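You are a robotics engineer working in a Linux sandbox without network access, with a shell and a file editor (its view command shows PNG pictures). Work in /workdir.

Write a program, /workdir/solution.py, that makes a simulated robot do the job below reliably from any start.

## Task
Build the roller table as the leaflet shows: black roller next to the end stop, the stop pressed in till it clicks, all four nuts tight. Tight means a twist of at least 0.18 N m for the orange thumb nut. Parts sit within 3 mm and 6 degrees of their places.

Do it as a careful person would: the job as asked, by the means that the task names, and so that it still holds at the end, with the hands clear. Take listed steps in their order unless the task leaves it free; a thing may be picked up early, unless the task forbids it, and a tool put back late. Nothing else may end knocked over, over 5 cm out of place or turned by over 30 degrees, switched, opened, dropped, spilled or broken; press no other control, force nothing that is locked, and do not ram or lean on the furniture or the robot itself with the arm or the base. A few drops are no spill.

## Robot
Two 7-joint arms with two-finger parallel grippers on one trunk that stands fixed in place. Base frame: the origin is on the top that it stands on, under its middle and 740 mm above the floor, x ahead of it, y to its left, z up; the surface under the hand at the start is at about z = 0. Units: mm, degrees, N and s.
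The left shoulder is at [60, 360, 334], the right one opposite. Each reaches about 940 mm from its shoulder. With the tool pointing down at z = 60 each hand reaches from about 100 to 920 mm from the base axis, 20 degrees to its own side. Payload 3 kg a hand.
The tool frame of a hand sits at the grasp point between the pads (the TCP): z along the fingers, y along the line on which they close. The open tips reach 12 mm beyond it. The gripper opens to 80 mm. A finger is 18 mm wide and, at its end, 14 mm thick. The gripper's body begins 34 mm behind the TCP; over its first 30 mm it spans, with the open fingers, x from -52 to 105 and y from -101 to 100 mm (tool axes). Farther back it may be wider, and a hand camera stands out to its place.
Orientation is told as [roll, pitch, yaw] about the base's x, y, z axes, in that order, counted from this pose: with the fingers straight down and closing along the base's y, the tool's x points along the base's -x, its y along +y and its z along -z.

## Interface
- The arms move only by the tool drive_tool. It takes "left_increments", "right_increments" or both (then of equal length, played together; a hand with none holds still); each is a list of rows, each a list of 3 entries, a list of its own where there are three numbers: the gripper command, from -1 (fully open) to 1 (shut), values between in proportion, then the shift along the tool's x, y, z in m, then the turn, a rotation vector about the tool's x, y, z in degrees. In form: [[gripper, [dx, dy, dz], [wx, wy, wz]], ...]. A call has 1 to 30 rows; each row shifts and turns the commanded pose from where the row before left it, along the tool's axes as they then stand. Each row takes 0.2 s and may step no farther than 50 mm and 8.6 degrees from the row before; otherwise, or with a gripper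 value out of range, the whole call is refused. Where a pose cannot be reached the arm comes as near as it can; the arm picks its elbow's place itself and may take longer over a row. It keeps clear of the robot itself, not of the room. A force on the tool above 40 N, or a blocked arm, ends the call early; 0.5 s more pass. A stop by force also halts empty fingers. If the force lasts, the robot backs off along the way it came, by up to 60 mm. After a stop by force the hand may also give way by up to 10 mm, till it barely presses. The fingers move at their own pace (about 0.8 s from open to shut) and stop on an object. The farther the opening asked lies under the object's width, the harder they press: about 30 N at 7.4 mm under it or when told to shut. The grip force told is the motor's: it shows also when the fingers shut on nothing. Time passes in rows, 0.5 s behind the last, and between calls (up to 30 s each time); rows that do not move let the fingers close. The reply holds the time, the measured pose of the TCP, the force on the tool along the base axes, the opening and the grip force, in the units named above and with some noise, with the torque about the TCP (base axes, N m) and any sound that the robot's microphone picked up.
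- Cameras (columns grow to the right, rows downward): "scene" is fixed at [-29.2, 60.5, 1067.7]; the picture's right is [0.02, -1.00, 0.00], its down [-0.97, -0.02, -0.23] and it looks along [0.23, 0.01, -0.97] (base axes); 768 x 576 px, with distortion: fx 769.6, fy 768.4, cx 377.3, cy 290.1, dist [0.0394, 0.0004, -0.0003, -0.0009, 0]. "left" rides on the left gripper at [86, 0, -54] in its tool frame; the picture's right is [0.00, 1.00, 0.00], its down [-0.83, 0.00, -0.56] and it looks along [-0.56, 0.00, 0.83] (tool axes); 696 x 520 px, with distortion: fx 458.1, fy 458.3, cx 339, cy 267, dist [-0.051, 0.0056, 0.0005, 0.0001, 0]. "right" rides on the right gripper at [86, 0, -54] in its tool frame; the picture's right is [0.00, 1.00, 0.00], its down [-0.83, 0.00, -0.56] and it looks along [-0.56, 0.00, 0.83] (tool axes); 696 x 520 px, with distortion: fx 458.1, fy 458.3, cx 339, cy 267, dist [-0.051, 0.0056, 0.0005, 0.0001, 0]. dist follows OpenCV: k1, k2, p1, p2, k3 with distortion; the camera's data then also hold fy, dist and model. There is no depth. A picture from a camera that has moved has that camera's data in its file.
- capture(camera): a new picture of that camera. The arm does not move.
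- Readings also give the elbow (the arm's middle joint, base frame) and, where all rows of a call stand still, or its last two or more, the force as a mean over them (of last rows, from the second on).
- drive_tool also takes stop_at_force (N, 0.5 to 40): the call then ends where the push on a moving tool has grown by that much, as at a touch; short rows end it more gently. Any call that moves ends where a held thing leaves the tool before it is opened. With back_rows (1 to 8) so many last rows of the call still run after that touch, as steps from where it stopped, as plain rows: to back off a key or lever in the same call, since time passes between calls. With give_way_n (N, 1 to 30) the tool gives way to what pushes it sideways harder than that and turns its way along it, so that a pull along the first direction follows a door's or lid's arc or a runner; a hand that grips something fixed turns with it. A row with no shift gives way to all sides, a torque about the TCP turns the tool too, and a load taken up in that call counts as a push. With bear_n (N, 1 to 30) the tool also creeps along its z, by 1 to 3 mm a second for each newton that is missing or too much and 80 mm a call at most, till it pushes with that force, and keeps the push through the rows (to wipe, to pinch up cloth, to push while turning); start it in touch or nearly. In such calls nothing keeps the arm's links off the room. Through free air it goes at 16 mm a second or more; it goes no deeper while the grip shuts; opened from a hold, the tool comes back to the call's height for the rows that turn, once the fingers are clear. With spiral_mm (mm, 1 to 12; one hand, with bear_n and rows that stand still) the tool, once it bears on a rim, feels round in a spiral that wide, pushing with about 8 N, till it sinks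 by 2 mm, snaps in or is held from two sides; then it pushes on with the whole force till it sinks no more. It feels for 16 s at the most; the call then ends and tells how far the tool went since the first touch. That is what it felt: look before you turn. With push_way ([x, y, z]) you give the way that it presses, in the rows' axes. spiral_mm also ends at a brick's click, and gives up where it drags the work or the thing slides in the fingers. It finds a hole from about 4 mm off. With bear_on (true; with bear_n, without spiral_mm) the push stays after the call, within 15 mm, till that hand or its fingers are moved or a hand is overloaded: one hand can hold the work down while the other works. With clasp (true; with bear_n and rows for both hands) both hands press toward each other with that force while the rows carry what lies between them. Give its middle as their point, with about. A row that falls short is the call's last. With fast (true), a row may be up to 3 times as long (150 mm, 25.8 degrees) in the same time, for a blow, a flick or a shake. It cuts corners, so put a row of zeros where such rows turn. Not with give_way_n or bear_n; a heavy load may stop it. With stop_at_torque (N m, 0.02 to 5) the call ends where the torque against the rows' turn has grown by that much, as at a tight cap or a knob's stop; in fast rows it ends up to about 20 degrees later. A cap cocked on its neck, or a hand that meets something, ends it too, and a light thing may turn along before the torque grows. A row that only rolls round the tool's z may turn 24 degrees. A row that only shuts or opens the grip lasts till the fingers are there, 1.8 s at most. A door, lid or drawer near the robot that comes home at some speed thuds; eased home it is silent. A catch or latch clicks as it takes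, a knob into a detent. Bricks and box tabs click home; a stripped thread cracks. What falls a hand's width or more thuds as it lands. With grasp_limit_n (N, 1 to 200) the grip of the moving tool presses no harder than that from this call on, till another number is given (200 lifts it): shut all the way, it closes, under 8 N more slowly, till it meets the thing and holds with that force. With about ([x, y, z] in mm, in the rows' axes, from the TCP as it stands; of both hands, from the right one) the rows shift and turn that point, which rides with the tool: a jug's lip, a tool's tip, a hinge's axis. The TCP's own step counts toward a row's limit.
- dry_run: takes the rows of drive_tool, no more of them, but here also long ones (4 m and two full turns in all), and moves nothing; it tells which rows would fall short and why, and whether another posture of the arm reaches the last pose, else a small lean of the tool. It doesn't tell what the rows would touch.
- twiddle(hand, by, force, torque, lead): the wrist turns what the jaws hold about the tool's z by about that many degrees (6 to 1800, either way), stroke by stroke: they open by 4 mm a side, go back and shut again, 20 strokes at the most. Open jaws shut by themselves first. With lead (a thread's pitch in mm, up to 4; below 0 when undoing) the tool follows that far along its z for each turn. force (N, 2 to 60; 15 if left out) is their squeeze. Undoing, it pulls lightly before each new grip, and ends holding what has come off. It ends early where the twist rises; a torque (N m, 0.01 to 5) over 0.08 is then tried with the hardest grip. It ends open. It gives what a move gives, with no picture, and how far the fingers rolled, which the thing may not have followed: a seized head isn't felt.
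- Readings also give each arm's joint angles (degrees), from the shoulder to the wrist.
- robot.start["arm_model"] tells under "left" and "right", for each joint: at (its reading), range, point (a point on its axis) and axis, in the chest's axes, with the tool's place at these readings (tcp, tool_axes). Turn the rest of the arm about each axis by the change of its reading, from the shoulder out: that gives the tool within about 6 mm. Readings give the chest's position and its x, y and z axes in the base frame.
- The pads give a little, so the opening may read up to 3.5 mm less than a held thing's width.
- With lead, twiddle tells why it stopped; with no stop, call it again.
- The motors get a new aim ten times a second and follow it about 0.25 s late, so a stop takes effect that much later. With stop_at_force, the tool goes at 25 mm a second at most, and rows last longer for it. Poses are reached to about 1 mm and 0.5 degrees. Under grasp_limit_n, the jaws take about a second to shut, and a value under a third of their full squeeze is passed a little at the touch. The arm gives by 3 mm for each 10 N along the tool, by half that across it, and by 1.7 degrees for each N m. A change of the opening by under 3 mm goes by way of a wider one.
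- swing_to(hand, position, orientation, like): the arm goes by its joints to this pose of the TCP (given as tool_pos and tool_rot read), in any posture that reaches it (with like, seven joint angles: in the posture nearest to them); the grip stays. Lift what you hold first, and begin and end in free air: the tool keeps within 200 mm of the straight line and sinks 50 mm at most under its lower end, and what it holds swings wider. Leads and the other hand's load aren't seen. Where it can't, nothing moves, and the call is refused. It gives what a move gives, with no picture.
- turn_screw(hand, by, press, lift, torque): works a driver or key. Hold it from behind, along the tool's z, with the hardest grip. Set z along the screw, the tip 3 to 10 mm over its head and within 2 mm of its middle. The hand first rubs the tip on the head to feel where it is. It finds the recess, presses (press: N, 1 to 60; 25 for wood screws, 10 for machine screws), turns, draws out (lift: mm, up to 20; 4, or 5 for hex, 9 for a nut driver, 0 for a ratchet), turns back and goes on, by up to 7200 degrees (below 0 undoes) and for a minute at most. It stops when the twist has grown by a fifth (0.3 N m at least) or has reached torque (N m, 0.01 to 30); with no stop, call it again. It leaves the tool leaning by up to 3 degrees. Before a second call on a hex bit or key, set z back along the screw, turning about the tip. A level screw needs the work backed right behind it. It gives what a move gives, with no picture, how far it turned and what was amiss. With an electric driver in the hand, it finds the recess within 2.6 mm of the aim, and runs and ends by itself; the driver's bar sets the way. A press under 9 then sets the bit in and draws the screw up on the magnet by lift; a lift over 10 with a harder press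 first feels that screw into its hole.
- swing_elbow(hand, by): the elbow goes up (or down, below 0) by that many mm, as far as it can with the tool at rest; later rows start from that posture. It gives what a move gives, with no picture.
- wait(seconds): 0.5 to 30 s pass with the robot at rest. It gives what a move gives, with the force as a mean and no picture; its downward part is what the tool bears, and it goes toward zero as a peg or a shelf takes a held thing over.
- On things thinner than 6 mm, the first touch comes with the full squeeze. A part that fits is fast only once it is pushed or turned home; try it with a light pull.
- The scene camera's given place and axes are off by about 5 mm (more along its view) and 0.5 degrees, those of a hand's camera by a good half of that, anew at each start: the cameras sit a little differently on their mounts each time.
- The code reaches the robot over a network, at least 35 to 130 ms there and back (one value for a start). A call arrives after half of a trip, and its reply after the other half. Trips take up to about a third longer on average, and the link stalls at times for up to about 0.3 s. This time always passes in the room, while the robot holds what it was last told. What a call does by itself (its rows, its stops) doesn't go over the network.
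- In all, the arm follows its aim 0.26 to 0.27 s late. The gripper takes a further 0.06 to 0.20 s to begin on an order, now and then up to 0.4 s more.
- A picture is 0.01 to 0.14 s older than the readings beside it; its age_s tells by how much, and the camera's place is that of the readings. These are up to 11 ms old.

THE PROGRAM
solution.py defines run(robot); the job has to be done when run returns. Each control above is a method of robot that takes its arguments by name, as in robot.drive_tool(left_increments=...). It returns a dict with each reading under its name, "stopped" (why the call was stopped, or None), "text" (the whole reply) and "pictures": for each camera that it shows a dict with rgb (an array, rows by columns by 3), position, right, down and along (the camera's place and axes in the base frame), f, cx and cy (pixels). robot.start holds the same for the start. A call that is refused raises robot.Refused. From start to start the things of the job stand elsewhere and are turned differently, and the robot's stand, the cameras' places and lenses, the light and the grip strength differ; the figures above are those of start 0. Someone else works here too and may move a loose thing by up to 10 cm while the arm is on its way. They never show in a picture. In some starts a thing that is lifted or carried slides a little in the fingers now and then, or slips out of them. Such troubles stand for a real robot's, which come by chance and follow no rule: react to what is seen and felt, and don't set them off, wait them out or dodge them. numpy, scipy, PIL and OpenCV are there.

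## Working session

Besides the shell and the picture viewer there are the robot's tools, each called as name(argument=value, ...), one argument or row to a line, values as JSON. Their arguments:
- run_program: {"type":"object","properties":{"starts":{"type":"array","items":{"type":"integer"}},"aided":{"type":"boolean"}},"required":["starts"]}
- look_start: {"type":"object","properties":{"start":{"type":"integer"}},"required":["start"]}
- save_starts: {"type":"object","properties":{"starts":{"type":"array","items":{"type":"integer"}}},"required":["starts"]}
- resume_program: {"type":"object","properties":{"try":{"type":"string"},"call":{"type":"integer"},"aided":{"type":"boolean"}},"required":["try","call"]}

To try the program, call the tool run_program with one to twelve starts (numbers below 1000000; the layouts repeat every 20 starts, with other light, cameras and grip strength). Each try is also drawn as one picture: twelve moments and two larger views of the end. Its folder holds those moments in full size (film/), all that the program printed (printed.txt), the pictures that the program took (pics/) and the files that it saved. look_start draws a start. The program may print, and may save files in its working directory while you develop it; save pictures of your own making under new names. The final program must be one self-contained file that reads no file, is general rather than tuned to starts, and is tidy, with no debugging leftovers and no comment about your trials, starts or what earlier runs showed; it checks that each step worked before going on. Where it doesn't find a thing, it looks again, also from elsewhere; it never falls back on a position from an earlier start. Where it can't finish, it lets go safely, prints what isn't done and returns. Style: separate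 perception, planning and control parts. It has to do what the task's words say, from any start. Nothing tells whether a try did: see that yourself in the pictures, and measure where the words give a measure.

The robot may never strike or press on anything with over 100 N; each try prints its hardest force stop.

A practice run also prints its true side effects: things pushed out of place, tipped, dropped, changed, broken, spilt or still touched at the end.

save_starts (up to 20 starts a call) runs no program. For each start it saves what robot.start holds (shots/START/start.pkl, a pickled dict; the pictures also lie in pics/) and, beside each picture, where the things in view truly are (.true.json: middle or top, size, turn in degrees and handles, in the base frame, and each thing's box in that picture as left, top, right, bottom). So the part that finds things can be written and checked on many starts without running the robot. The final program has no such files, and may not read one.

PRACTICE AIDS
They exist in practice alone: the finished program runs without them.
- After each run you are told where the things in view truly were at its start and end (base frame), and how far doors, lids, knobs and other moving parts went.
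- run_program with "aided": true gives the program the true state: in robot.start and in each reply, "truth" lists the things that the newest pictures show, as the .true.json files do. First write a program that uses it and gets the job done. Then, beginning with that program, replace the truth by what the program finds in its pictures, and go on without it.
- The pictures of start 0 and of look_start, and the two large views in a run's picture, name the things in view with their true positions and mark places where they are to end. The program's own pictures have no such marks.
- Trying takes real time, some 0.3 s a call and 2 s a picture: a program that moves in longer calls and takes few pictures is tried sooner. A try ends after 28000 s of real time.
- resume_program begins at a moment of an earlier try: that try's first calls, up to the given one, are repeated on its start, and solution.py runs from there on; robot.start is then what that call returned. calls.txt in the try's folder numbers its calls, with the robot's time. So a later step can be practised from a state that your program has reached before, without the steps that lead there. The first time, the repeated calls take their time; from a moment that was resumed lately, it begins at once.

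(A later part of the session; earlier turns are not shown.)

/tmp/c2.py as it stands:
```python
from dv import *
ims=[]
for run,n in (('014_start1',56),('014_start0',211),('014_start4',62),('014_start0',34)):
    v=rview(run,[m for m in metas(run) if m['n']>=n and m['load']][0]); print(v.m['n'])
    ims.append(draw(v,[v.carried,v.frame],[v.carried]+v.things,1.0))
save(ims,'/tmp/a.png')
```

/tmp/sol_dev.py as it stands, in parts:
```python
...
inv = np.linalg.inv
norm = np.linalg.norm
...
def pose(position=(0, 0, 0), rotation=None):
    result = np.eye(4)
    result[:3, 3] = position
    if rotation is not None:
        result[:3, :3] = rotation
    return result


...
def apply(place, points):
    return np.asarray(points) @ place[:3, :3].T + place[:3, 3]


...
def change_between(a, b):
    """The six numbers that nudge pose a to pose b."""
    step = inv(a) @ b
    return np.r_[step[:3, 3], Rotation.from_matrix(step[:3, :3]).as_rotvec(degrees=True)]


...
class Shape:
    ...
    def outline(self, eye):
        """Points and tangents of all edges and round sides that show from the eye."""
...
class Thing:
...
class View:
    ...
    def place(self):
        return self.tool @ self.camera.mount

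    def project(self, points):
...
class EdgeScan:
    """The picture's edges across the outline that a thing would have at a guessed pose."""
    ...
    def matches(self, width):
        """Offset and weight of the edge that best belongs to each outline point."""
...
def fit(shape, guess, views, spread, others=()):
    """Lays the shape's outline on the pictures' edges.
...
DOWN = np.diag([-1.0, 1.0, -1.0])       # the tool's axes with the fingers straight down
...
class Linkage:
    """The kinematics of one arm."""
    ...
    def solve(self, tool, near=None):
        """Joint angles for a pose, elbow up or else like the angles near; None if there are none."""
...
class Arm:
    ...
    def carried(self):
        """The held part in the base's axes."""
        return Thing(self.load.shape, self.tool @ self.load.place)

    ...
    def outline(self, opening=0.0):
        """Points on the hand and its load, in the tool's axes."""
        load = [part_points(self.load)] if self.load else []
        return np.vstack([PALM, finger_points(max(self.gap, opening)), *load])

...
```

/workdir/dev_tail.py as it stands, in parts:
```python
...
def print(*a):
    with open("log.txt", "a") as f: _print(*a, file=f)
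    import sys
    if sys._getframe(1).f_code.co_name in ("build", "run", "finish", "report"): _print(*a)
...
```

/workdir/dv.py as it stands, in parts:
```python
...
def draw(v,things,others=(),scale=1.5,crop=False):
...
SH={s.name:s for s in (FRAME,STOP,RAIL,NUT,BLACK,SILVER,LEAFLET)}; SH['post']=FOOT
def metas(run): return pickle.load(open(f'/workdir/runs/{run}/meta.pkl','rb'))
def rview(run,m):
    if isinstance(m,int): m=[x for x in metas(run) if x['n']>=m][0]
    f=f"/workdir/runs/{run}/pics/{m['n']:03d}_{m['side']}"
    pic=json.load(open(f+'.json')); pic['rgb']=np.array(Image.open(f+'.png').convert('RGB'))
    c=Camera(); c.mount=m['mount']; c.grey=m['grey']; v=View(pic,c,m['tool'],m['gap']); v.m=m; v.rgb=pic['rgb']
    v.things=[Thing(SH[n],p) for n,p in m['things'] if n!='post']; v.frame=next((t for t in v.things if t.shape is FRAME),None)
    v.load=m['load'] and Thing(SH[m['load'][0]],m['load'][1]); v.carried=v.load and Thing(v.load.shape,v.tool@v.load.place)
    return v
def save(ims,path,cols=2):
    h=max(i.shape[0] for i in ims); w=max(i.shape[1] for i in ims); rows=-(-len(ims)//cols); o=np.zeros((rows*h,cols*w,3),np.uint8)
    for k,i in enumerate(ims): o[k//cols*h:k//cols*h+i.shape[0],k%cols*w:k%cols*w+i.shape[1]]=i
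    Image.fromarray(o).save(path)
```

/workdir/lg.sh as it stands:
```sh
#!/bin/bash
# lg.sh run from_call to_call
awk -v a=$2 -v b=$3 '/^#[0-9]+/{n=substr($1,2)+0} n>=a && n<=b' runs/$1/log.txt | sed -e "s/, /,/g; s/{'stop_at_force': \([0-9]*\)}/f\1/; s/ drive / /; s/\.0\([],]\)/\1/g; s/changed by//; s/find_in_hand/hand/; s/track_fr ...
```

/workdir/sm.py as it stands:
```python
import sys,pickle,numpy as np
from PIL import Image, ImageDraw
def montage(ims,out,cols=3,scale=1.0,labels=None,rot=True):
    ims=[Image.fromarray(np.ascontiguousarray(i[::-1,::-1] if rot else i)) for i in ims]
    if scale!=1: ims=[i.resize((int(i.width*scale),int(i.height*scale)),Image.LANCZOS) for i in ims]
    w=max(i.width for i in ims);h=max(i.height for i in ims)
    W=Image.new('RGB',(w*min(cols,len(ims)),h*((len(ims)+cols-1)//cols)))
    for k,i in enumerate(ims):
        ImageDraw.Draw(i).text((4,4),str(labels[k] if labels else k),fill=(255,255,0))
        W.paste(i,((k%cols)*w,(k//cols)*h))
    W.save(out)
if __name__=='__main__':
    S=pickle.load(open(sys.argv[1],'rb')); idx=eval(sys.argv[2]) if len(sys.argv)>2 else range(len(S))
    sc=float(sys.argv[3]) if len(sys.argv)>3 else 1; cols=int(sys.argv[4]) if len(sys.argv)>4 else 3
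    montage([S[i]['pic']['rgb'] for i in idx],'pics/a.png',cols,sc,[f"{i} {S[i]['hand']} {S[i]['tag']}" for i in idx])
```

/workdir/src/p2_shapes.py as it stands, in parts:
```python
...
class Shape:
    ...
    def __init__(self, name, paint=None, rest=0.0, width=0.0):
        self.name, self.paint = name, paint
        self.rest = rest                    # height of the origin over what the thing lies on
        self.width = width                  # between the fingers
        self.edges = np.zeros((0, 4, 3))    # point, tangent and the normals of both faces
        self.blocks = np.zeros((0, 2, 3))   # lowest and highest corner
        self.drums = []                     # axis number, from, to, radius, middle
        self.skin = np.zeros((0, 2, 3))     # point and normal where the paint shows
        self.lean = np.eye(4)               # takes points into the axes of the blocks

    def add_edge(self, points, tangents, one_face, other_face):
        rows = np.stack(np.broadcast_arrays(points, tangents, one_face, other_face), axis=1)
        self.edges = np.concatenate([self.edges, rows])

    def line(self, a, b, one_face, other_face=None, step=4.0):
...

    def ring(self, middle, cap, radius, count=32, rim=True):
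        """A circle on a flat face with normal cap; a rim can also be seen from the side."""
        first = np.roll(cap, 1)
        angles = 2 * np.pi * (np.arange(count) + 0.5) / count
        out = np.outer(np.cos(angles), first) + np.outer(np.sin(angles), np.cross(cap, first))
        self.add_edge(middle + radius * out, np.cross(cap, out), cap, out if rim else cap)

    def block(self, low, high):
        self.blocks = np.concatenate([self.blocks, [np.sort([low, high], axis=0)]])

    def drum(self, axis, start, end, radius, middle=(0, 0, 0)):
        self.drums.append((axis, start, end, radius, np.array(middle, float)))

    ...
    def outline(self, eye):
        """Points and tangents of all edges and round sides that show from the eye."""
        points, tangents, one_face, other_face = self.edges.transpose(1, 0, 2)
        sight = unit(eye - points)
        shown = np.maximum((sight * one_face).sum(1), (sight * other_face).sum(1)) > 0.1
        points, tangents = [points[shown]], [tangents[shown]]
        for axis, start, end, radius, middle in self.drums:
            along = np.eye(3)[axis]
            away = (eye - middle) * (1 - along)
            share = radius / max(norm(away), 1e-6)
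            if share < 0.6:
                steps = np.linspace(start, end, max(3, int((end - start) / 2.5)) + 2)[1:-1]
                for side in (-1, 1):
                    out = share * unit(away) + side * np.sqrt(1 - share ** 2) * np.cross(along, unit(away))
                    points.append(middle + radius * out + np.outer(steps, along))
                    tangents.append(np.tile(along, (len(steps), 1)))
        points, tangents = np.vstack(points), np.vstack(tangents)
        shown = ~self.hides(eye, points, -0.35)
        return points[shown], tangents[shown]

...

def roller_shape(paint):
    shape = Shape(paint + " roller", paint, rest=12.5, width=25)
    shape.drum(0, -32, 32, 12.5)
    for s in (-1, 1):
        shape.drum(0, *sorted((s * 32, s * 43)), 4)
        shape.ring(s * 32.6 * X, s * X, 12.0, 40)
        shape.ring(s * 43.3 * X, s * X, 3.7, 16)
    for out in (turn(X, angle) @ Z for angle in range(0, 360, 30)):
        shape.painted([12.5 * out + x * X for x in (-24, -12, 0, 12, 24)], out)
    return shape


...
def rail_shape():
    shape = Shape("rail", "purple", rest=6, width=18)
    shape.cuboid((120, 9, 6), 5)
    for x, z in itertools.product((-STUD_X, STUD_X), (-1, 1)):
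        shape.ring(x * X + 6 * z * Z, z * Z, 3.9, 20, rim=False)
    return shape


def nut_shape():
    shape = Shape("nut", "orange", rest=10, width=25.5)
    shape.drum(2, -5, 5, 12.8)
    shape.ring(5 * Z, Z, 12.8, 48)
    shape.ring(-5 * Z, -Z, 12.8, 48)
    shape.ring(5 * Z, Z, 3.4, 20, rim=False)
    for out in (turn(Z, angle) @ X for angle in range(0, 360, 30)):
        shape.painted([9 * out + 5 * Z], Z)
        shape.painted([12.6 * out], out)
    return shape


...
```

```bash
cd /workdir && python - <<'EOF'
s=open('dv.py').read()
s=s.replace("def metas(run): return pickle.load(open(f'/workdir/runs/{run}/meta.pkl','rb'))","""def metas(run):
    M=pickle.load(open(f'/workdir/runs/{run}/meta.pkl','rb')); F=sorted((f for f in glob.glob(f'/workdir/runs/{run}/pics/*.png') if '/000_' not in f),key=lambda f:int(os.path.basename(f).split('_')[0]))
    for m,f in zip(M,F): m['file']=f[:-4]
    return M""").replace("""f=f"/workdir/runs/{run}/pics/{m['n']:03d}_{m['side']}\"""","f=m['file']")
open('dv.py','w').write(s)
EOF
python /tmp/c2.py
```

```text
56
211
66
36
```

View /tmp/a.png

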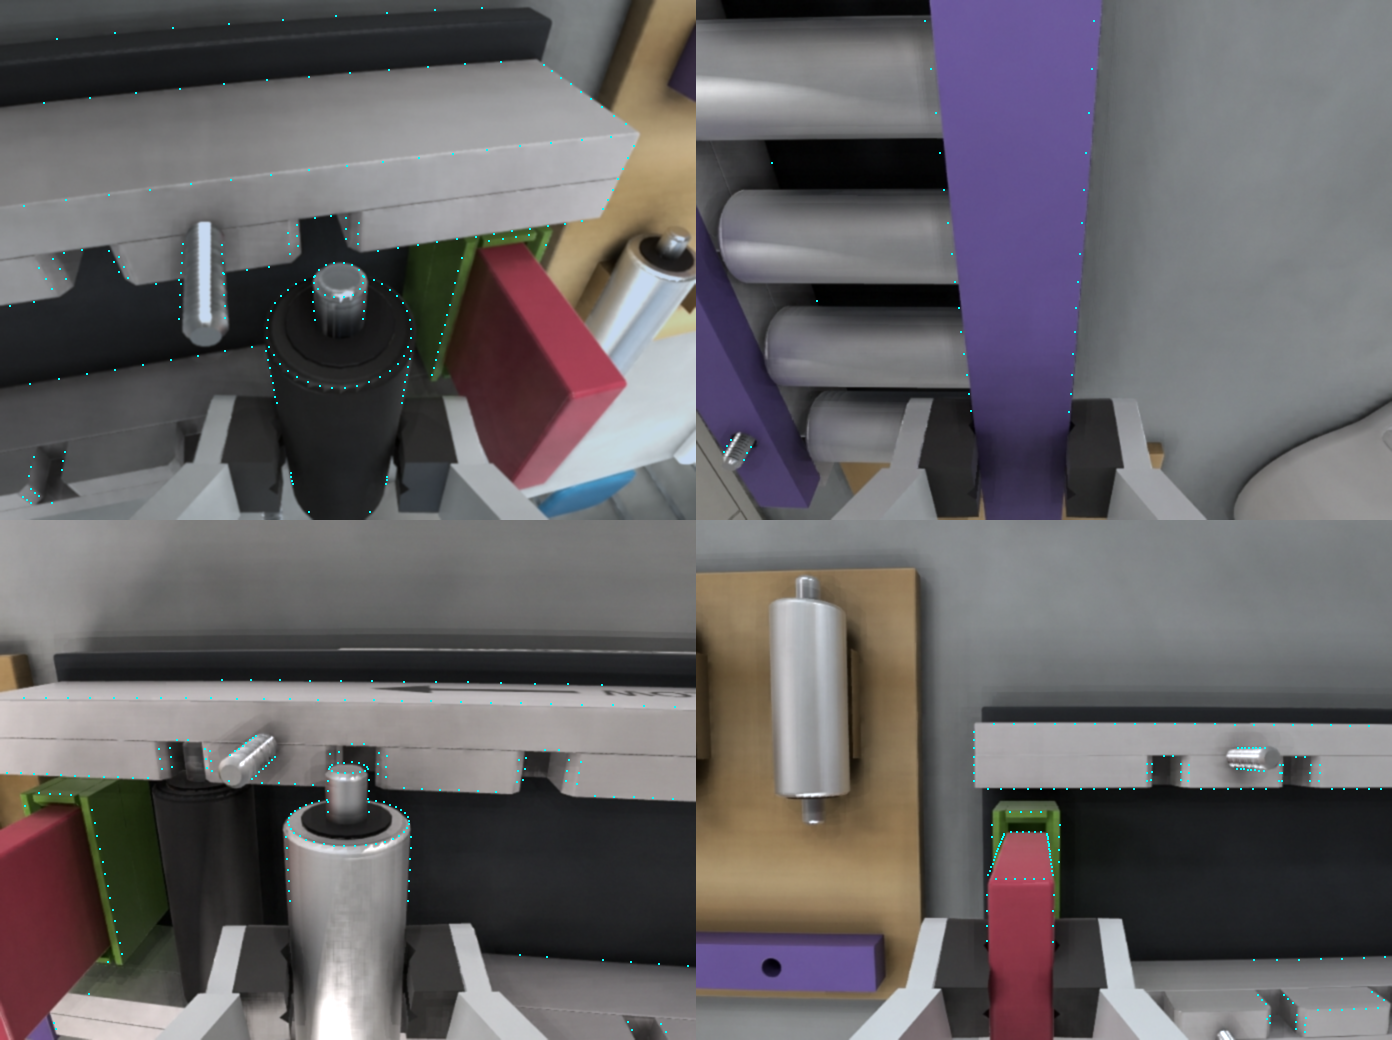

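```bash
cd /workdir && python - <<'EOF'
import json
t=json.load(open('shots/4/pics/000_scene.true.json'))
for x in t['things'][:16]:
    if x['name'] in('black brake roller','roller table frame','pink end stop'): print(x)
EOF
ls *.py | tr '\n' ' '; grep -n "slipped\|stopped on" -B4 runs/014_start5/log.txt | sed -e "s/, /,/g; s/\['head.*//" | cut -c1-190 | head -50
```

```text
{'name': 'roller table frame', 'centre': [265.0, 123.0, 36.0], 'size': [290.0, 125.0, 71.0], 'yaw': -93.0, 'tilt': 0, 'foot_top_z': [0.0, 71.0], 'box': [267, 168, 459, 318]}
{'name': 'black brake roller', 'centre': [244.0, -136.0, 21.0], 'size': [25.0, 87.0, 25.0], 'yaw': -92.0, 'tilt': 0, 'foot_top_z': [9.0, 34.0], 'box': [487, 297, 520, 347]}
{'name': 'pink end stop', 'centre': [245.0, -182.0, 33.0], 'size': [12.0, 46.0, 50.0], 'yaw': -92.0, 'tilt': 0, 'foot_top_z': [8.0, 58.0], 'box': [520, 315, 546, 350]}
camu.py dev_tail.py dv.py e1.py e2.py e3.py ef.py exp_fine.py exp_head.py geo.py head.py kin.py mont.py rect.py sm.py sm2.py solution.py t1.py t2.py t3.py t4.py t5.py tplan.py 151-#97 152.7 drive r13  [242.7,-132.9,49.7] [-0.1,-10.7,-177.7] F [0.5,1.2,-0.8] T -0.03 gap 24.2 q [31.0,168.0,-151.0]  
152-#98 look
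153-   fit find_in_hand black roller [-6.61,0.0,6.39,-0.0,-3.11,-0.0] 0.57 76
154-#99 153.8 drive r2  [243.4,-134.7,29.2] [-0.1,-7.2,-177.8] F [1.2,-0.2,12.9] T -0.03 gap 24.2 q [22.0,169.0,-143.0]  
155:black roller: the right hand was stopped on its way
156-== recover
157-== put_down
158-#100 155.3 drive r5  [238.0,-138.3,36.2] [0.4,-7.6,-177.3] F [0.0,-0.7,-0.9] T 0.01 gap 24.2 q [25.0,170.0,-144.0]  
159:black roller: the right hand was stopped on its way
--
180-   fit refit black roller [1.94,0.39,0.0,-0.0,-0.0,0.17] 0.87 126
181-#113 184.7 drive r13 {'stop_at_force': 6} [240.0,-135.9,30.2] [-0.2,-9.9,-177.6] F [-0.3,0.7,-0.1] T -0.02 gap 42.1 q [27.0,169.0,-148.0]  
182-#114 185.8 drive r1  [240.0,-136.1,30.2] [-0.2,-9.9,-177.6] F [0.5,0.3,-0.2] T -0.03 gap 23.7 q [27.0,169.0,-148.0]  
183-#115 187.2 drive r4  [240.6,-137.1,41.8] [-0.2,-9.9,-177.6] F [-0.4,0.5,-0.7] T 0.0 gap 19.6 q [30.0,169.0,-150.0]  
184:black roller: the black roller slipped out of the fingers
--
499-#301 508.1 drive r17  [338.8,-177.8,74.9] [-0.1,0.1,92.4] F [-0.2,0.6,0.2] T -0.01 gap 40.1 q [53.0,166.0,-43.0]  
500-#302 look
501-   fit refit rail [-0.18,-0.14,-0.0,0.0,-0.0,0.19] 0.88 120
502-#303 511.1 drive r12 {'stop_at_force': 6} [342.4,-176.7,20.2] [0.2,0.0,92.7] F [0.3,1.0,1.3] T 0.0 gap 40.1 q [19.0,158.0,-13.0] row 12 (right): F passed its limit at 40 N (the readings 
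503:rail: the right hand was stopped on its way
```

```bash
cd /workdir && sed -i "s/ \['head.*//" runs/014_start*/log.txt; ./lg.sh 014_start5 296 306 330; echo; ./lg.sh 014_start3 145 170 170 | grep -v "fit hand" | tail -32; python -c "
import pickle,numpy as np
s=pickle.load(open('shots/0/start.pkl','rb')); print(s['arm_model']['right']['range'])"
```

```text
#296 495.8 l1  [307.9,144.8,65.7] [-0.1,15.3,93.3] F [-0.3,0.2,-0.1] T -0.02 gap 28.5 q [18,161,52]  
#297 497.1 l4  [307.9,154.3,106.3] [-0.1,15.3,93.3] F [0.4,0.7,0.9] T -0.02 gap 28.5 q [17,169,75]  
#298 look
   fit frame [-0.28,0.15,-0,0,0,-0.01] 0.94 108
   fit check_seat rail [0.86,0.69,0,-0,-0,-0] 0.97 68
== build_in rail
#299 503.6 l26  [380.7,539.9,340.7] [-0.1,34.3,0.1] F [0.7,1.1,-0.9] T -0.02 gap 28.5 q [-18,128,-17]  
#300 dry every row is in reach
   plan (0,'right',0.1,[340,-172,14],[-4,0,8.5],[0,0,0],[0,-44,56],0) 14
#301 508.1 r17  [338.8,-177.8,74.9] [-0.1,0.1,92.4] F [-0.2,0.6,0.2] T -0.01 gap 40.1 q [53,166,-43]  
#302 look
   fit refit rail [-0.18,-0.14,-0,0,-0,0.19] 0.88 120
#303 511.1 r12 f6 [342.4,-176.7,20.2] [0.2,0,92.7] F [0.3,1,1.3] T 0.0 gap 40.1 q [19,158,-13] row 12: F passed its limit at 40 N (the readings are from after the stop); the com 
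rail: the right hand was stopped on its way
== recover
#304 512.1 r1  [342.4,-176.7,20.2] [0.2,0,92.7] F [0.8,0.5,0.5] T 0.02 gap 44.1 q [19,158,-13]  
#305 513.6 r5  [342.4,-176.5,60.2] [0.2,0,92.6] F [-0.3,-1,-0.2] T -0.01 gap 44.1 q [40,164,-32]  
#306 515.9 swing r0  [342.3,-176.7,60.2] [0.4,0,92.8] F [0.8,-0.1,1] T -0.02 gap 44.1 q [1,166,-60]  

#163 286.2 r1  [218.3,-76.3,29.7] [0,15.1,-180] F [-0.4,0.1,0.2] T 0.0 gap 25.4 q [2,157,-32]  
#164 287.6 r4  [218.4,-76.5,42.3] [0,15.1,-180] F [0.2,0.1,0.2] T -0.03 gap 23.5 q [2,159,-37]  
== insert
#165 291.5 r16  [241,254.7,72.2] [8.2,14.9,-174.8] F [0.4,0.8,-1.7] T 0.02 gap 23.5 q [12,102,-84]  
#166 look
   fit frame [-0.48,-0.3,0,-0,0,0] 0.65 121
#167 293.4 r2  [239.4,254.1,65.8] [8.3,17.3,-173.8] F [0.1,0.4,-0.3] T 0.02 gap 23.5 q [41,100,-70]  
#168 294.4 r2  [239.5,254.2,63.4] [8.3,17.8,-174.3] F [0.8,0.6,0] T -0.01 gap 23.5 q [41,99,-70]  
#169 297.0 r12 f5 [239.7,254.5,51.1] [8.3,17.5,-174.3] F [0.6,0.5,0.4] T 0.0 gap 23.5 q [40,99,-70] row 10: F  as much as was asked; the commanded pose now lies on the ro
   height 3.2
   height 3.2
#170 298.1 r5  [239.7,254.2,60.2] [8.3,17.6,-174.3] F [0,-0.2,-1.4] T 0.01 gap 23.5 q [40,99,-70]  ['right hand out of reach,approached as far as the arm can: row 3 (row 
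silver: the right hand was stopped on its way
== recover
== put_down
silver: the right hand has no clear way
== recover
== put_down
silver: the right hand has no clear way
== recover
== put_down
silver: the right hand has no clear way
== recover
== put_down
silver: the right hand has no clear way
== recover
== put_down
silver: the right hand has no clear way
Giving up: the right hand has no clear way
== put_down
Could not draw back: the right hand has no clear way
Not done: silver,rail,rail,nut,nut,nut,nut
[[-164.0, 164.0], [-99.0, 99.0], [-164.0, 164.0], [6.0, 174.0], [-164.0, 164.0], [-33.0, 179.0], [-209.0, 119.0]]
```

```bash
cd /workdir && cat > /tmp/c3.py <<'EOF'
from dv import *
import re
start=pickle.load(open('shots/0/start.pkl','rb')); L={s[0]:Linkage(start,s) for s in('left','right')}
for run in sorted(glob.glob('runs/014_*')):
    prev={}
    for l in open(run+'/log.txt'):
        m=re.match(r"#(\d+) (\S+) (drive|swing) (.)(\d+) (\{.*\})? (\[.*?\]) (\[.*?\]) F .* q (\[.*?\])",l)
        if not m: continue
        h=m[4]; p=np.array(eval(m[7])); r=eval(m[8]); q=np.array(eval(m[9])); tool=pose(p,Rotation.from_euler('xyz',r,degrees=True).as_matrix()@DOWN)
        near=L[h].solve(tool)
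        if near is None: continue
        j=near.copy()
        for a in np.linspace(0,q[0],8):
            if j is not None: j[2]=a; j=L[h].solve(tool,j)
        if h in prev and m[3]=='drive' and j is not None and prev[h][1] is not None:
            d=norm(p-prev[h][0]); dq=q[0]-prev[h][1][2]
            if (d<70 and abs(dq)>9) or (abs(q[0])>38 and abs(dq)>9): print(run[-6:],m[1],h,m[5],int(d),'z',p[2],prev[h][1].round().astype(int),'->',j.round().astype(int))
        prev[h]=(p,j)
EOF
python /tmp/c3.py | head -50
```

```text
start0 207 r 13 50 z 22.7 [ 23   5  15 165  -7  10 -46] -> [ 34  17   1 161 -18   2 -37]
start0 217 r 5 40 z 64.4 [ 30  17   3 160 -29   5 -28] -> [ 21   7  15 163 -17  11 -38]
start0 223 r 12 49 z 22.8 [ 20   5  17 165  -7  11 -46] -> [ 30  17   3 161 -21   2 -35]
start0 233 r 4 40 z 63.0 [ 30  17   3 161 -25   2 -32] -> [ 16   8  19 164 -16   9 -39]
start0 239 r 12 51 z 21.9 [ 15   5  21 164 -11  11 -43] -> [ 29  18   3 160 -28   2 -29]
start0 249 r 4 40 z 61.9 [ 26  18   5 160 -35   3 -24] -> [ 11   9  23 163 -21   9 -35]
start0 255 r 13 51 z 21.3 [ 11   6  25 164 -12  11 -42] -> [ 25  18   5 160 -35   3 -24]
start0 265 r 4 40 z 61.4 [ 22  18   7 159 -42   3 -19] -> [  5   9  27 163 -26  10 -32]
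start0 271 r 11 51 z 20.6 [  5   6  30 164 -16  11 -39] -> [ 21  19   8 159 -43   4 -18]
start0 278 r 2 20 z 27.2 [  3  14  26 160 -41  10 -20] -> [ 12  18  16 158 -50   7 -13]
start0 281 r 5 39 z 60.4 [ 13  20  14 157 -54   6  -9] -> [ -2  11  33 162 -34  11 -26]
start1 203 r 30 706 z 330.9 [ 49  50  34  88 -47  70 -80] -> [-89   0  96 117 -14  89 -42]
start1 208 l 12 50 z 24.1 [   6    1  -21  167   36   17 -139] -> [   2   15  -10  161   67   13 -162]
start1 224 r 11 48 z 22.9 [ 11   6  25 163 -15  11 -40] -> [ 26  18   5 160 -33   3 -26]
start1 234 r 4 39 z 62.1 [ 22  18   8 159 -41   4 -20] -> [  5   9  28 163 -26  10 -32]
start1 240 r 12 50 z 21.5 [  6   6  30 164 -16  11 -39] -> [ 22  19   8 159 -42   4 -19]
start1 250 r 4 40 z 62.5 [ 17  19  13 157 -47   9 -14] -> [  5   9  29 162 -29  13 -28]
start1 256 r 11 50 z 22.2 [  8   6  28 164 -16  11 -39] -> [ 23  18   7 159 -41   3 -20]
start1 266 r 4 40 z 62.1 [ 19  19  10 158 -46   4 -15] -> [  2  10  30 163 -28  10 -30]
start1 272 r 12 50 z 22.1 [  0   7  35 164 -18  12 -37] -> [ 17  19  12 158 -47   5 -15]
start1 282 r 5 39 z 61.7 [ 10  20  17 157 -55   7  -9] -> [ -5  11  36 162 -34  11 -25]
start2 177 r 17 324 z 70.5 [ 42  12  10 166 -38   3 -90] -> [ 42  50  41  96 -40  62 -86]
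start2 183 r 5 40 z 89.3 [ 44  50  38  97 -44  60 -83] -> [ 38  52  48  95 -48  67 -81]
start2 207 r 12 49 z 24.1 [ 11   6  26 164 -11  11 -42] -> [ 26  18   5 160 -33   2 -26]
start2 217 r 5 32 z 64.1 [ 21  16  10 162 -29   2 -30] -> [  6   8  28 165 -17   7 -40]
start2 223 r 11 49 z 22.9 [ -1   7  35 164 -20  11 -36] -> [ 16  19  12 158 -49   5 -13]
start2 226 r 15 349 z 94.2 [ 11  16  18 159 -46   7 -16] -> [ 33  33  41 122 -36  37   4]
start2 230 r 2 17 z 31.7 [  1  14  28 161 -43   8 -20] -> [  9  18  18 159 -51   6 -12]
start2 233 r 4 39 z 62.1 [ 12  19  15 158 -54   5 -10] -> [ -8  11  38 163 -33  10 -27]
start3 19 r 12 300 z 339.2 [ -3 -17  26 133  18  96  16] -> [17 20 39 97 15 88 53]
start3 167 r 2 6 z 65.8 [ 66  40  12 102 -34  48 -84] -> [ 42  49  41 100 -61  60 -71]
start4 202 r 12 50 z 22.8 [ 13   3  18 167  -6  10 -52] -> [ 32  16   0 165   1   0 -57]
start4 212 r 4 40 z 62.9 [ 34  16   0 165   7  -1 -61] -> [  6   6  21 167 -18   8 -43]
start4 218 r 12 50 z 21.9 [  5   4  25 167  -8   9 -50] -> [ 31  16   1 165   2  -1 -58]
start4 237 r 16 342 z 94.3 [ 13  14   9 163 -39   4 -27] -> [ 28  26  41 132 -33  32   8]
start4 241 r 2 17 z 27.8 [ -2  12  23 163 -44   7 -24] -> [  6  17  13 161 -53   5 -16]
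start5 106 r 4 41 z 70.2 [  25   12   23  170    4    3 -138] -> [  16    0   38  171   24   14 -152]
start5 272 r 13 53 z 27.6 [  39    0   21  169   -1   11 -121] -> [  58   15   -1  166  -14   -1 -112]
start5 275 r 17 326 z 69.2 [  50   11    4  167  -23    2 -105] -> [ 42  52  41  91 -40  68 -86]
start5 301 r 17 451 z 74.9 [-59 -14  35 129  -7  94 -26] -> [-26   5  53 166 -24  11 -42]
start5 342 r 2 23 z 27.6 [ 35  10   8 164   0   5 -49] -> [ 45  16  -2 161  -6   4 -43]
```

```bash
cd /workdir && grep "^#170" runs/014_start3/log.txt | cut -c150-900; grep -h "out of reach" runs/014_*/log.txt | wc -l; grep -h "dry" runs/014_*/log.txt | grep -v "every row" | cut -c1-260; ./lg.sh 014_start3 122 151 170 | grep -v "^#.* l[245] " | cut -c1-130 | head -50
```

```text
pproached as far as the arm can: row 3 (row 3: the arm would meet the other arm; short by 5.0 mm and 0.0 degrees)']
1
#169 dry right hand would fall short: row 24 (row 24: the arm would meet the other arm; short by 23.0 mm and 2.0 degrees; another posture of the arm reaches the last pose)
#157 dry right hand would fall short: row 24 (row 24: the arm would meet the other arm; short by 11.0 mm and 1.0 degrees; another posture of the arm reaches the last pose)
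#166 dry right hand would fall short: row 23, 24, 25, 26 (row 23: the arm would meet the other arm; short by 22.0 mm and 1.0 degrees; no clear posture reaches the last pose from here; it does with the tool tur
#167 dry right hand would fall short: row 23, 24, 25, 26 (row 23: the arm would meet the other arm; short by 25.0 mm and 0.0 degrees; no clear posture reaches the last pose from here; it does with the tool tur
#124 224.6 l12 f5 [274.1,216,50.8] [-0.1,32.5,4.4] F [0.1,0.1,0.3] T 0.02 gap 23.9 q [2,161,9] row 10: F  as much as was asked; th
   height 2.33
   height 2.33
#127 look
   fit hand silver [-0.05,-0.08,-0.68,-0,-1.27,-0] 0.92 65
   fit hand silver [0,-0,-0,0,-0,-0] 0.71 65
   fit frame [0.19,0.04,-0,0,0,-0] 0.75 146
#130 232.2 l12 f5 [274.1,215.9,50.6] [0,32.8,4.4] F [0.8,-0.1,0.9] T 0.01 gap 23.9 q [2,160,9] row 10: F  as much as was asked; th
   height 2.26
   height 2.26
#133 look
   fit hand silver [0,-0.12,-0.97,-0,-2.27,-0] 0.91 65
   fit hand silver [-0.04,0.03,-0,0,-0,-0] 0.66 65
   fit frame [-0.19,-0.09,-0,0,-0,0] 0.75 151
#136 239.8 l12 f5 [273.8,216.3,50.4] [0,32.8,4.9] F [0.7,0.5,0.8] T 0.01 gap 23.9 q [2,161,9] row 10: F  as much as was asked; the
   height 2.06
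   height 2.06
#139 look
   fit hand silver [0.01,-0.19,-1.09,-0,-2.07,-0] 0.94 65
   fit hand silver [-0.02,-0.05,-0,0,-0,-0] 0.69 65
   fit frame [0.2,0.19,-0,0,-0,-0.02] 0.77 149
#142 247.5 l12 f5 [274.4,215.6,50.5] [0,32.7,4.9] F [0,0.4,0.4] T -0.04 gap 23.9 q [2,160,9] row 10: F  as much as was asked; the 
   height 2.12
   height 2.12
#145 look
   fit hand silver [0.03,-0.13,-1.01,-0,-2.15,-0] 0.94 65
   fit hand silver [-0.03,0.01,-0,0,-0,-0] 0.69 65
   fit frame [-0.38,-0.06,-0,0,-0,0.02] 0.77 150
#148 255.1 l12 f5 [273.6,216.2,50.4] [0,32.6,4.9] F [0.8,-0.4,0.4] T -0.01 gap 23.9 q [3,161,9] row 10: F  as much as was asked; t
   height 1.98
#149 256.4 l1  [273.6,216.2,50.3] [0,32.6,4.9] F [-0.1,1,-0.4] T 0.01 gap 26.6 q [3,161,9]  
#151 look
   fit frame [-0.43,3.06,-0,0,-0,0.24] 0.29 265
   fit check_seat silver [2.1,-0.61,0,-0,0,-0] 0.45 96
silver: the silver roller does not show in its place
== recover
```

```bash
cd /workdir && cat > /tmp/c2.py <<'EOF'
from dv import *
ims=[]
for run,n in (('014_start3',120),('014_start3',151),('014_start2',54),('014_start5',76)):
    v=rview(run,n); print(v.m['n'])
    T=[t for t in (v.carried,v.frame) if t]
    ims.append(draw(v,T,T+v.things,1.0))
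save(ims,'/tmp/a.png')
EOF
python /tmp/c2.py
```

```text
121
151
56
80
```

View /tmp/a.png

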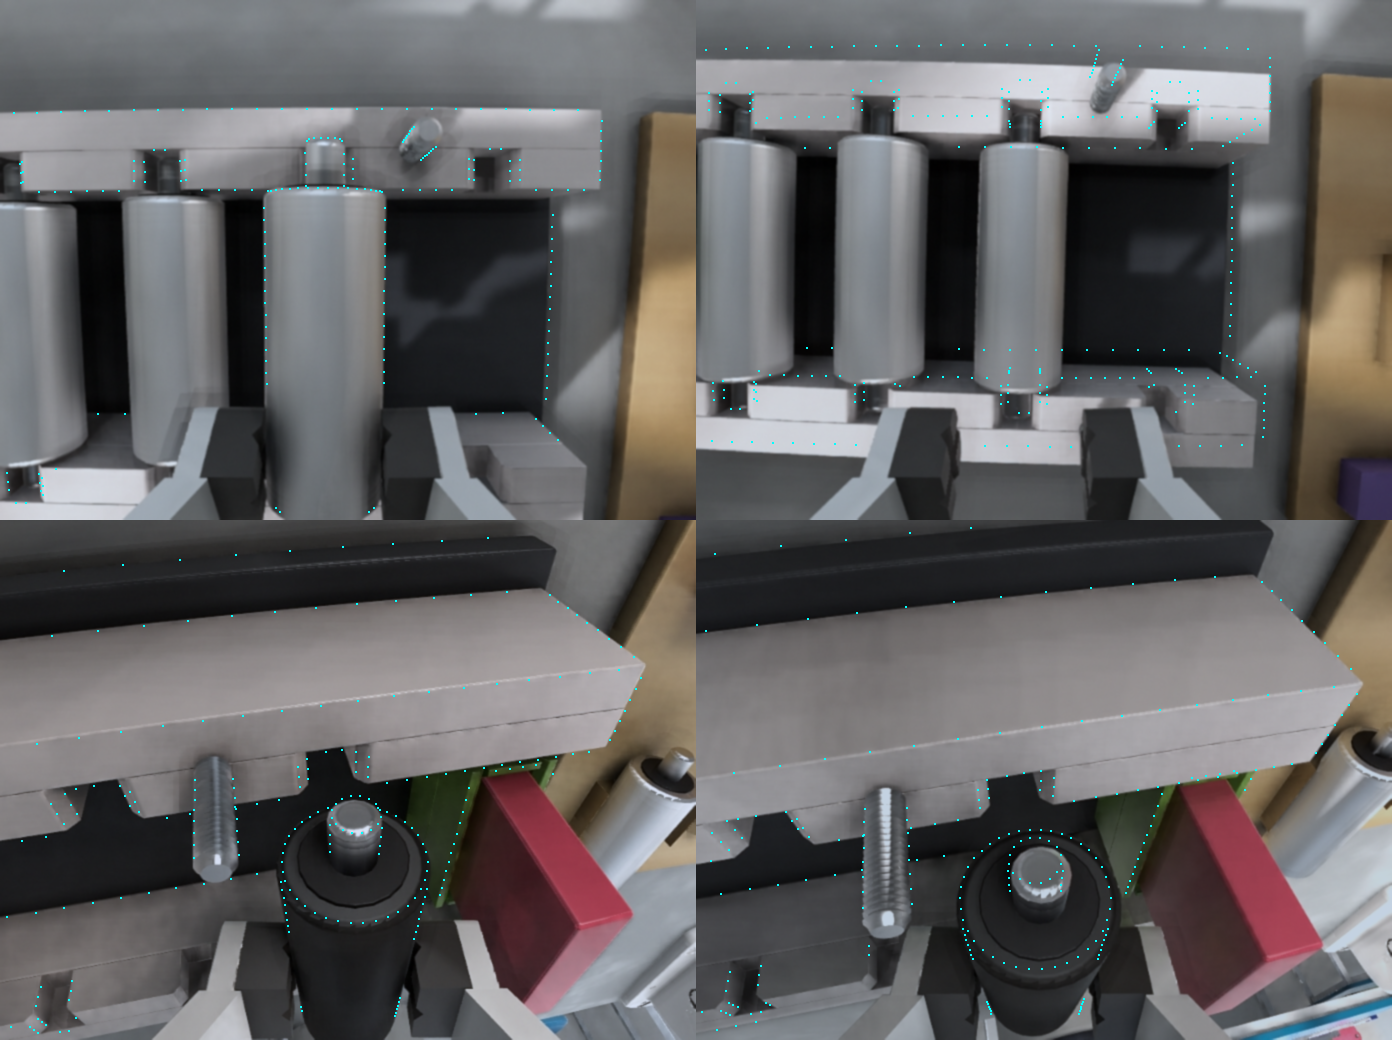

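```bash
cd /workdir && cat > /tmp/c2.py <<'EOF'
from dv import *
ims=[]
def firsts(run):
    M=metas(run); return [m for a,m in zip(M,M[1:]) if m['load'] and not a['load']]
for run,k in (('014_start4',1),('014_start4',2),('014_start0',2),('014_start0',6),('014_start3',1),('014_start3',4)):
    v=rview(run,firsts(run)[k]); t=v.carried; t.place=t.place@pose((0,0,.8)); r=fit(t.shape,t.place,[v],(2,1,0,0,0,0)); print(v.m['n'],change_between(t.place,r.place),r.support); t.place=r.place
    im=draw(v,[t],[t],3.0); c=(v.project(apply(t.place,[(30,0,0),(-30,0,0)]))*3); c=c[c[:,1].argmin()].astype(int)
    ims.append(im[max(0,c[1]-260):c[1]+300,c[0]-250:c[0]+250])
save(ims,'/tmp/a.png',3)
EOF
python /tmp/c2.py
```

```text
50 [-0.93  0.02 -0.    0.   -0.   -0.  ] 0.735632183908046
66 [ 0.28 -0.32  0.   -0.    0.    0.  ] 0.7297297297297297
98 [-0.08  0.06  0.   -0.    0.   -0.  ] 0.75
162 [-0.6   0.33  0.   -0.    0.   -0.  ] 0.6582278481012658
57 [-0.32 -0.18 -0.    0.   -0.   -0.  ] 0.6976744186046512
107 [-0.34 -0.25  0.   -0.   -0.   -0.  ] 0.8840579710144928
```

View /tmp/a.png

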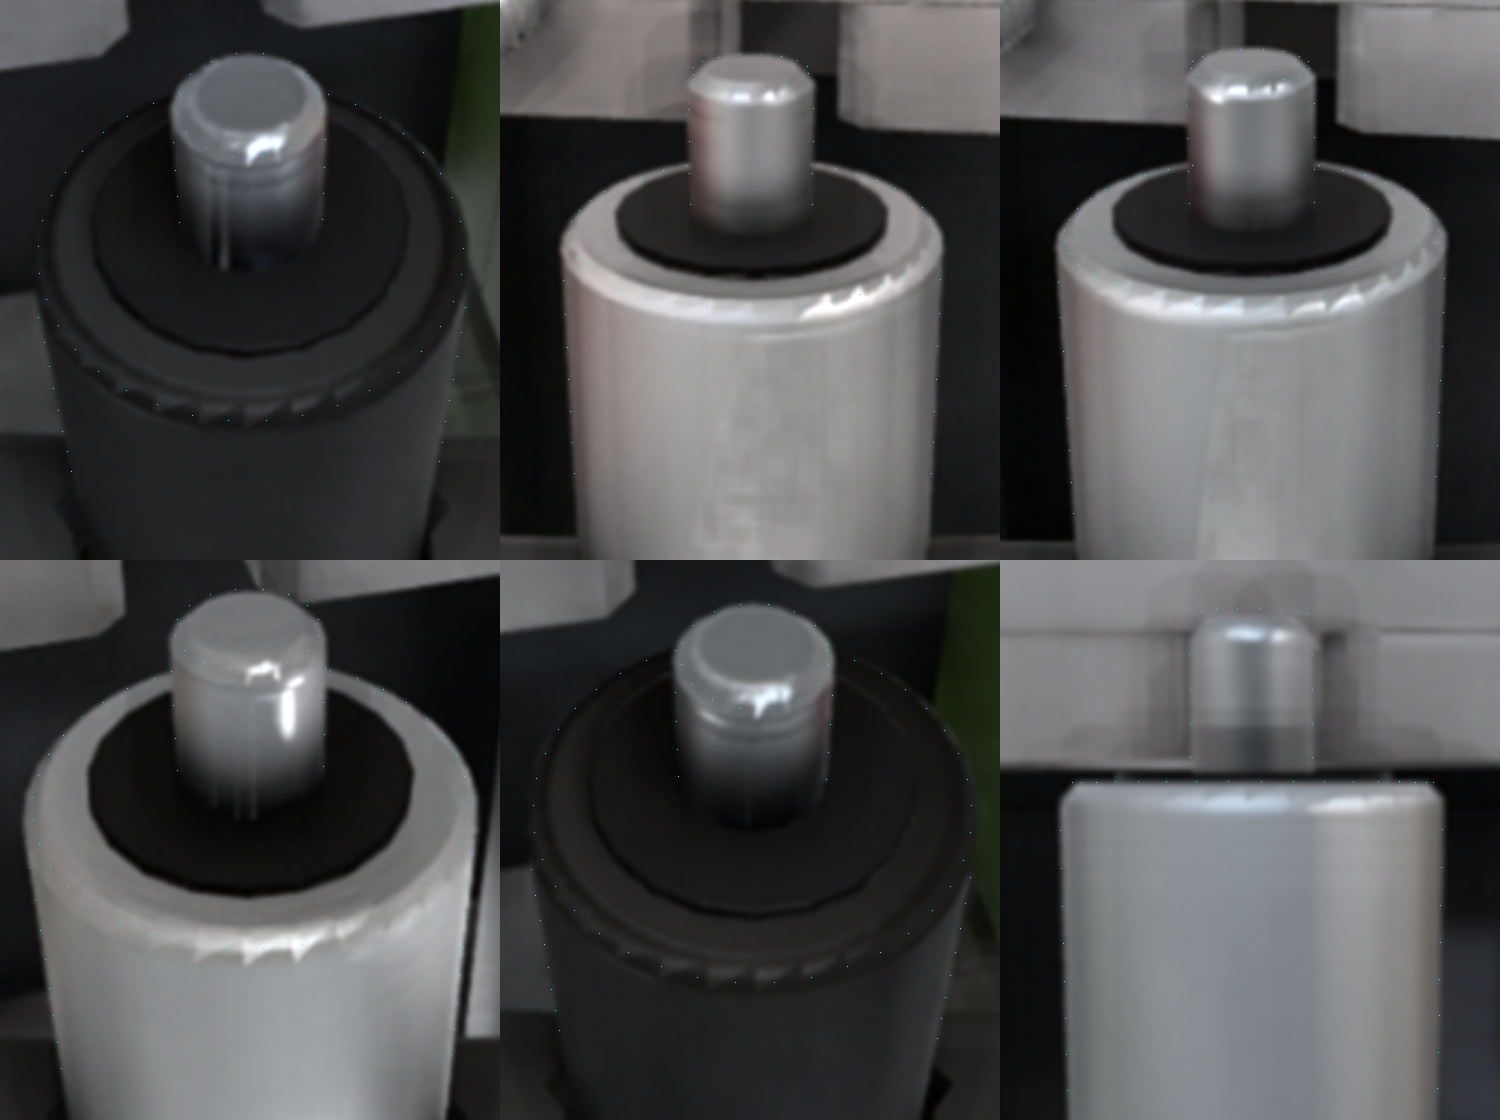

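```bash
cd /workdir && python - <<'EOF'
def sub(f, a, b, n=1):
    s = open(f).read(); assert s.count(a) >= 1, (f, a[:60]); open(f, 'w').write(s.replace(a, b) if n == 0 else s.replace(a, b, n))
f='src/p2_shapes.py'
sub(f,'''        self.blocks = np.zeros((0, 2, 3))''','''        self.soft = np.zeros(0, bool)       # a soft edge shows only against what lies behind it
        self.blocks = np.zeros((0, 2, 3))''')
sub(f,'''    def add_edge(self, points, tangents, one_face, other_face):''','''    def add_edge(self, points, tangents, one_face, other_face, soft=False):''')
sub(f,'''        self.edges = np.concatenate([self.edges, rows])
''','''        self.edges, self.soft = np.concatenate([self.edges, rows]), np.r_[self.soft, [soft] * len(rows)]
''')
s=open(f).read()
a,b=s.index('    def ring('),s.index('    def block(')
s=s[:a]+'''    def ring(self, middle, cap, radius, count, slopes=(0, 0), soft=False):
        """A circle round the axis cap, between two faces whose normals slope away from that axis."""
        first = np.roll(cap, 1)
        angles = 2 * np.pi * (np.arange(count) + 0.5) / count
        out = np.outer(np.cos(angles), first) + np.outer(np.sin(angles), np.cross(cap, first))
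        faces = [np.cos(slope) * cap + np.sin(slope) * out for slope in np.radians(slopes)]
        self.add_edge(middle + radius * out, np.cross(cap, out), *faces, soft)

    def bevel(self, middle, cap, radius, width, count):
        """The bevelled end of a round thing."""
        self.ring(middle, cap, radius - width, count, (0, 45), soft=True)
        self.ring(middle - width * cap, cap, radius, count, (45, 90), soft=True)

'''+s[b:]
s=s.replace('''        shown = np.maximum((sight * one_face).sum(1), (sight * other_face).sum(1)) > 0.1
''','''        least, most = np.sort([(sight * one_face).sum(1), (sight * other_face).sum(1)], axis=0)
        shown = np.where(self.soft, (least < 0) & (most > 0), most > 0.1)
''')
s=s.replace('''def roller_shape(paint):''','''def roller_shape(paint, L=32.5, c=1.0, dx=32.8, dr=9.0, A=43.5, ac=1.0, R=12.5, r=4.0):''')
s=s.replace('''    shape.drum(0, -32, 32, 12.5)
    for s in (-1, 1):
        shape.drum(0, *sorted((s * 32, s * 43)), 4)
        shape.ring(s * 32.6 * X, s * X, 12.0, 40)
        shape.ring(s * 43.3 * X, s * X, 3.7, 16)
''','''    shape.drum(0, c - L, L - c, R)
    for s in (-1, 1):
        shape.drum(0, *sorted((s * L, s * (A - ac))), r)
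        shape.bevel(s * L * X, s * X, R, c, 48)
        shape.bevel(s * A * X, s * X, r, ac, 28)
        shape.ring(s * dx * X, s * X, dr, 32)
''')
s=s.replace("z * Z, 3.9, 20, rim=False)","z * Z, 3.9, 20)").replace("Z, 3.4, 20, rim=False)","Z, 3.4, 20)").replace("12.8, 48)","12.8, 48, (0, 90))")
open(f,'w').write(s)
EOF
cat > /tmp/c4.py <<'EOF'
from dv import *
def firsts(run):
    M=metas(run); return [(a,m) for a,m in zip(M,M[1:]) if m['load'] and not a['load']]
D=[]
for run in ('014_start0','014_start3','014_start4'):
    for a,m in firsts(run):
        if 'silver' in m['load'][0]:
            v=rview(run,m); D.append((v,v.carried.place@pose((0,0,.8)),'hand'))
P=dict(L=32.5, c=1.0, dx=32.8, dr=9.0, A=43.5, ac=1.0, R=12.5, r=4.0)
def cost(P,show=False):
    sh=roller_shape('silver',**P); tot=0
    for v,g,k in D:
        r=fit(sh,g,[v],(1.5,.7,.5,0,.5,0.2)); sc=EdgeScan(sh,r.place,v,(),np.zeros(6),3); o,w=sc.matches(1.3); tot+=w.mean()
        if show: print(v.m['n'],change_between(g,r.place),round(r.support,2),r.count)
    return tot/len(D)
best=cost(P); print(best)
for step in (.3,.15,.15):
    for k in P:
        if k=='A': continue
        for d in (step,-step):
            while True:
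                Q=dict(P); Q[k]+=d*(.4 if k in 'Rr' else 1); c=cost(Q)
                if c>best+.001: best,P=c,Q
                else: break
    print(round(best,3),{k:round(v,2) for k,v in P.items()})
cost(P,True)
EOF
python /tmp/c4.py
```

```text
0.6836910427852376
0.742 {'L': 32.5, 'c': 1.0, 'dx': 32.8, 'dr': 9.0, 'A': 43.5, 'ac': 1.9, 'R': 12.62, 'r': 4.12}
0.777 {'L': 32.65, 'c': 1.0, 'dx': 33.1, 'dr': 9.0, 'A': 43.5, 'ac': 1.6, 'R': 12.62, 'r': 4.06}
0.779 {'L': 32.65, 'c': 1.0, 'dx': 33.1, 'dr': 9.0, 'A': 43.5, 'ac': 1.45, 'R': 12.62, 'r': 4.06}
98 [-0.33  0.04 -0.72  0.    1.19 -0.04] 1.0 83
112 [-0.7   0.08 -0.88  0.    1.27 -0.06] 1.0 81
126 [ 0.2   0.36 -0.31 -0.   -0.28 -0.47] 0.86 78
146 [-0.05  0.07 -0.95  0.    1.62 -0.19] 0.93 82
162 [-0.94  0.32 -0.16 -0.    0.39 -0.03] 0.99 89
79 [-1.53 -0.31 -0.73  0.    0.98  0.03] 0.99 84
93 [-0.84 -0.24 -0.75  0.    1.2   0.  ] 0.98 81
107 [-0.14 -0.26 -0.09  0.   -0.96 -0.  ] 0.9 79
121 [ 0.07 -0.07  0.06  0.   -0.85 -0.36] 0.95 78
166 [-1.08 -0.13 -0.78  0.    1.28  0.26] 0.94 95
66 [ 0.07 -0.26 -0.6   0.    1.02  0.09] 1.0 83
116 [ 0.4  -0.23 -0.27 -0.    0.94 -0.07] 0.99 82
130 [ 0.38 -0.32 -0.65 -0.    1.27 -0.06] 0.99 82
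144 [ 0.51 -0.32 -0.59  0.    0.31  0.1 ] 0.88 94
158 [ 1.2  -0.34 -0.18  0.   -0.23 -0.11] 0.72 82
177 [-0.86 -0.77 -0.19 -0.   -1.1   0.7 ] 1.0 70
```

```bash
cd /workdir && sed -i "s/if k=='A': continue/if k in 'Rr': continue/; s/(1.5,.7,.5,0,.5,0.2)/(1.5,.7,1.5,0,2,0.2)/; s/for step in (.3,.15,.15)/for step in (.3,.3,.15,.15)/" /tmp/c4.py && cat >> /tmp/c4.py <<'EOF'
sh=roller_shape('silver',**P); ims=[]
for v,g,k in [D[i] for i in (0,4,7)]:
    t=Thing(sh,fit(sh,g,[v],(1.5,.7,1.5,0,2,.2)).place)
    im=cv2.resize(np.clip(v.image,0,255).astype(np.uint8),None,fx=3,fy=3,interpolation=cv2.INTER_CUBIC)
    Pn,_=sh.outline(apply(inv(t.place),v.place[:3,3]))
    for p in (v.project(apply(t.place,Pn))+.5)*3-.5: cv2.circle(im,tuple(np.round(p).astype(int).tolist()),2,(255,0,0),-1)
    c=(v.project(apply(t.place,[(30,0,0),(-30,0,0)]))*3); c=c[c[:,1].argmin()].astype(int)
    ims.append(im[max(0,c[1]-260):c[1]+240,c[0]-250:c[0]+250])
save(ims,'/tmp/a.png',3)
EOF
python /tmp/c4.py
```

```text
0.6605914925436245
0.682 {'L': 32.2, 'c': 0.7, 'dx': 32.8, 'dr': 9.0, 'A': 43.8, 'ac': 1.0, 'R': 12.5, 'r': 4.0}
0.693 {'L': 32.2, 'c': 1.0, 'dx': 32.8, 'dr': 9.0, 'A': 43.8, 'ac': 1.0, 'R': 12.5, 'r': 4.0}
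0.699 {'L': 32.2, 'c': 0.85, 'dx': 32.8, 'dr': 9.0, 'A': 43.8, 'ac': 1.0, 'R': 12.5, 'r': 4.0}
0.713 {'L': 32.35, 'c': 0.85, 'dx': 32.95, 'dr': 8.85, 'A': 43.95, 'ac': 1.0, 'R': 12.5, 'r': 4.0}
98 [-0.8   0.04 -0.34 -0.    1.86 -0.09] 0.85 86
112 [-1.2   0.09 -0.36  0.    1.99 -0.09] 0.82 83
126 [-0.05  0.37 -0.1  -0.   -1.81 -0.2 ] 0.84 81
146 [-0.74  0.09  0.39  0.    0.07 -0.19] 0.81 84
162 [-1.51  0.29  0.07 -0.    1.03 -0.14] 0.87 90
79 [-2.07 -0.29 -0.18 -0.    1.51  0.01] 0.84 87
93 [-1.35 -0.21 -0.12 -0.    1.8  -0.01] 0.85 86
107 [-0.55 -0.22  0.84 -0.   -0.39 -0.01] 0.84 81
121 [-0.18 -0.04  0.92 -0.   -0.52 -0.36] 0.92 80
166 [-1.56 -0.2  -0.45  0.    2.24  0.14] 0.79 97
66 [-0.44 -0.27 -0.2  -0.    1.76  0.09] 0.89 87
116 [-0.25 -0.26  1.06  0.   -0.88 -0.11] 0.83 86
130 [-0.19 -0.33  0.61 -0.   -0.55 -0.06] 0.85 84
144 [ 0.29 -0.33  0.16 -0.    0.69  0.1 ] 0.87 98
158 [-1.06 -0.3   0.24  0.    0.69 -0.05] 0.99 84
177 [-0.09 -0.79  1.09 -0.   -2.13  0.6 ] 0.93 70
```

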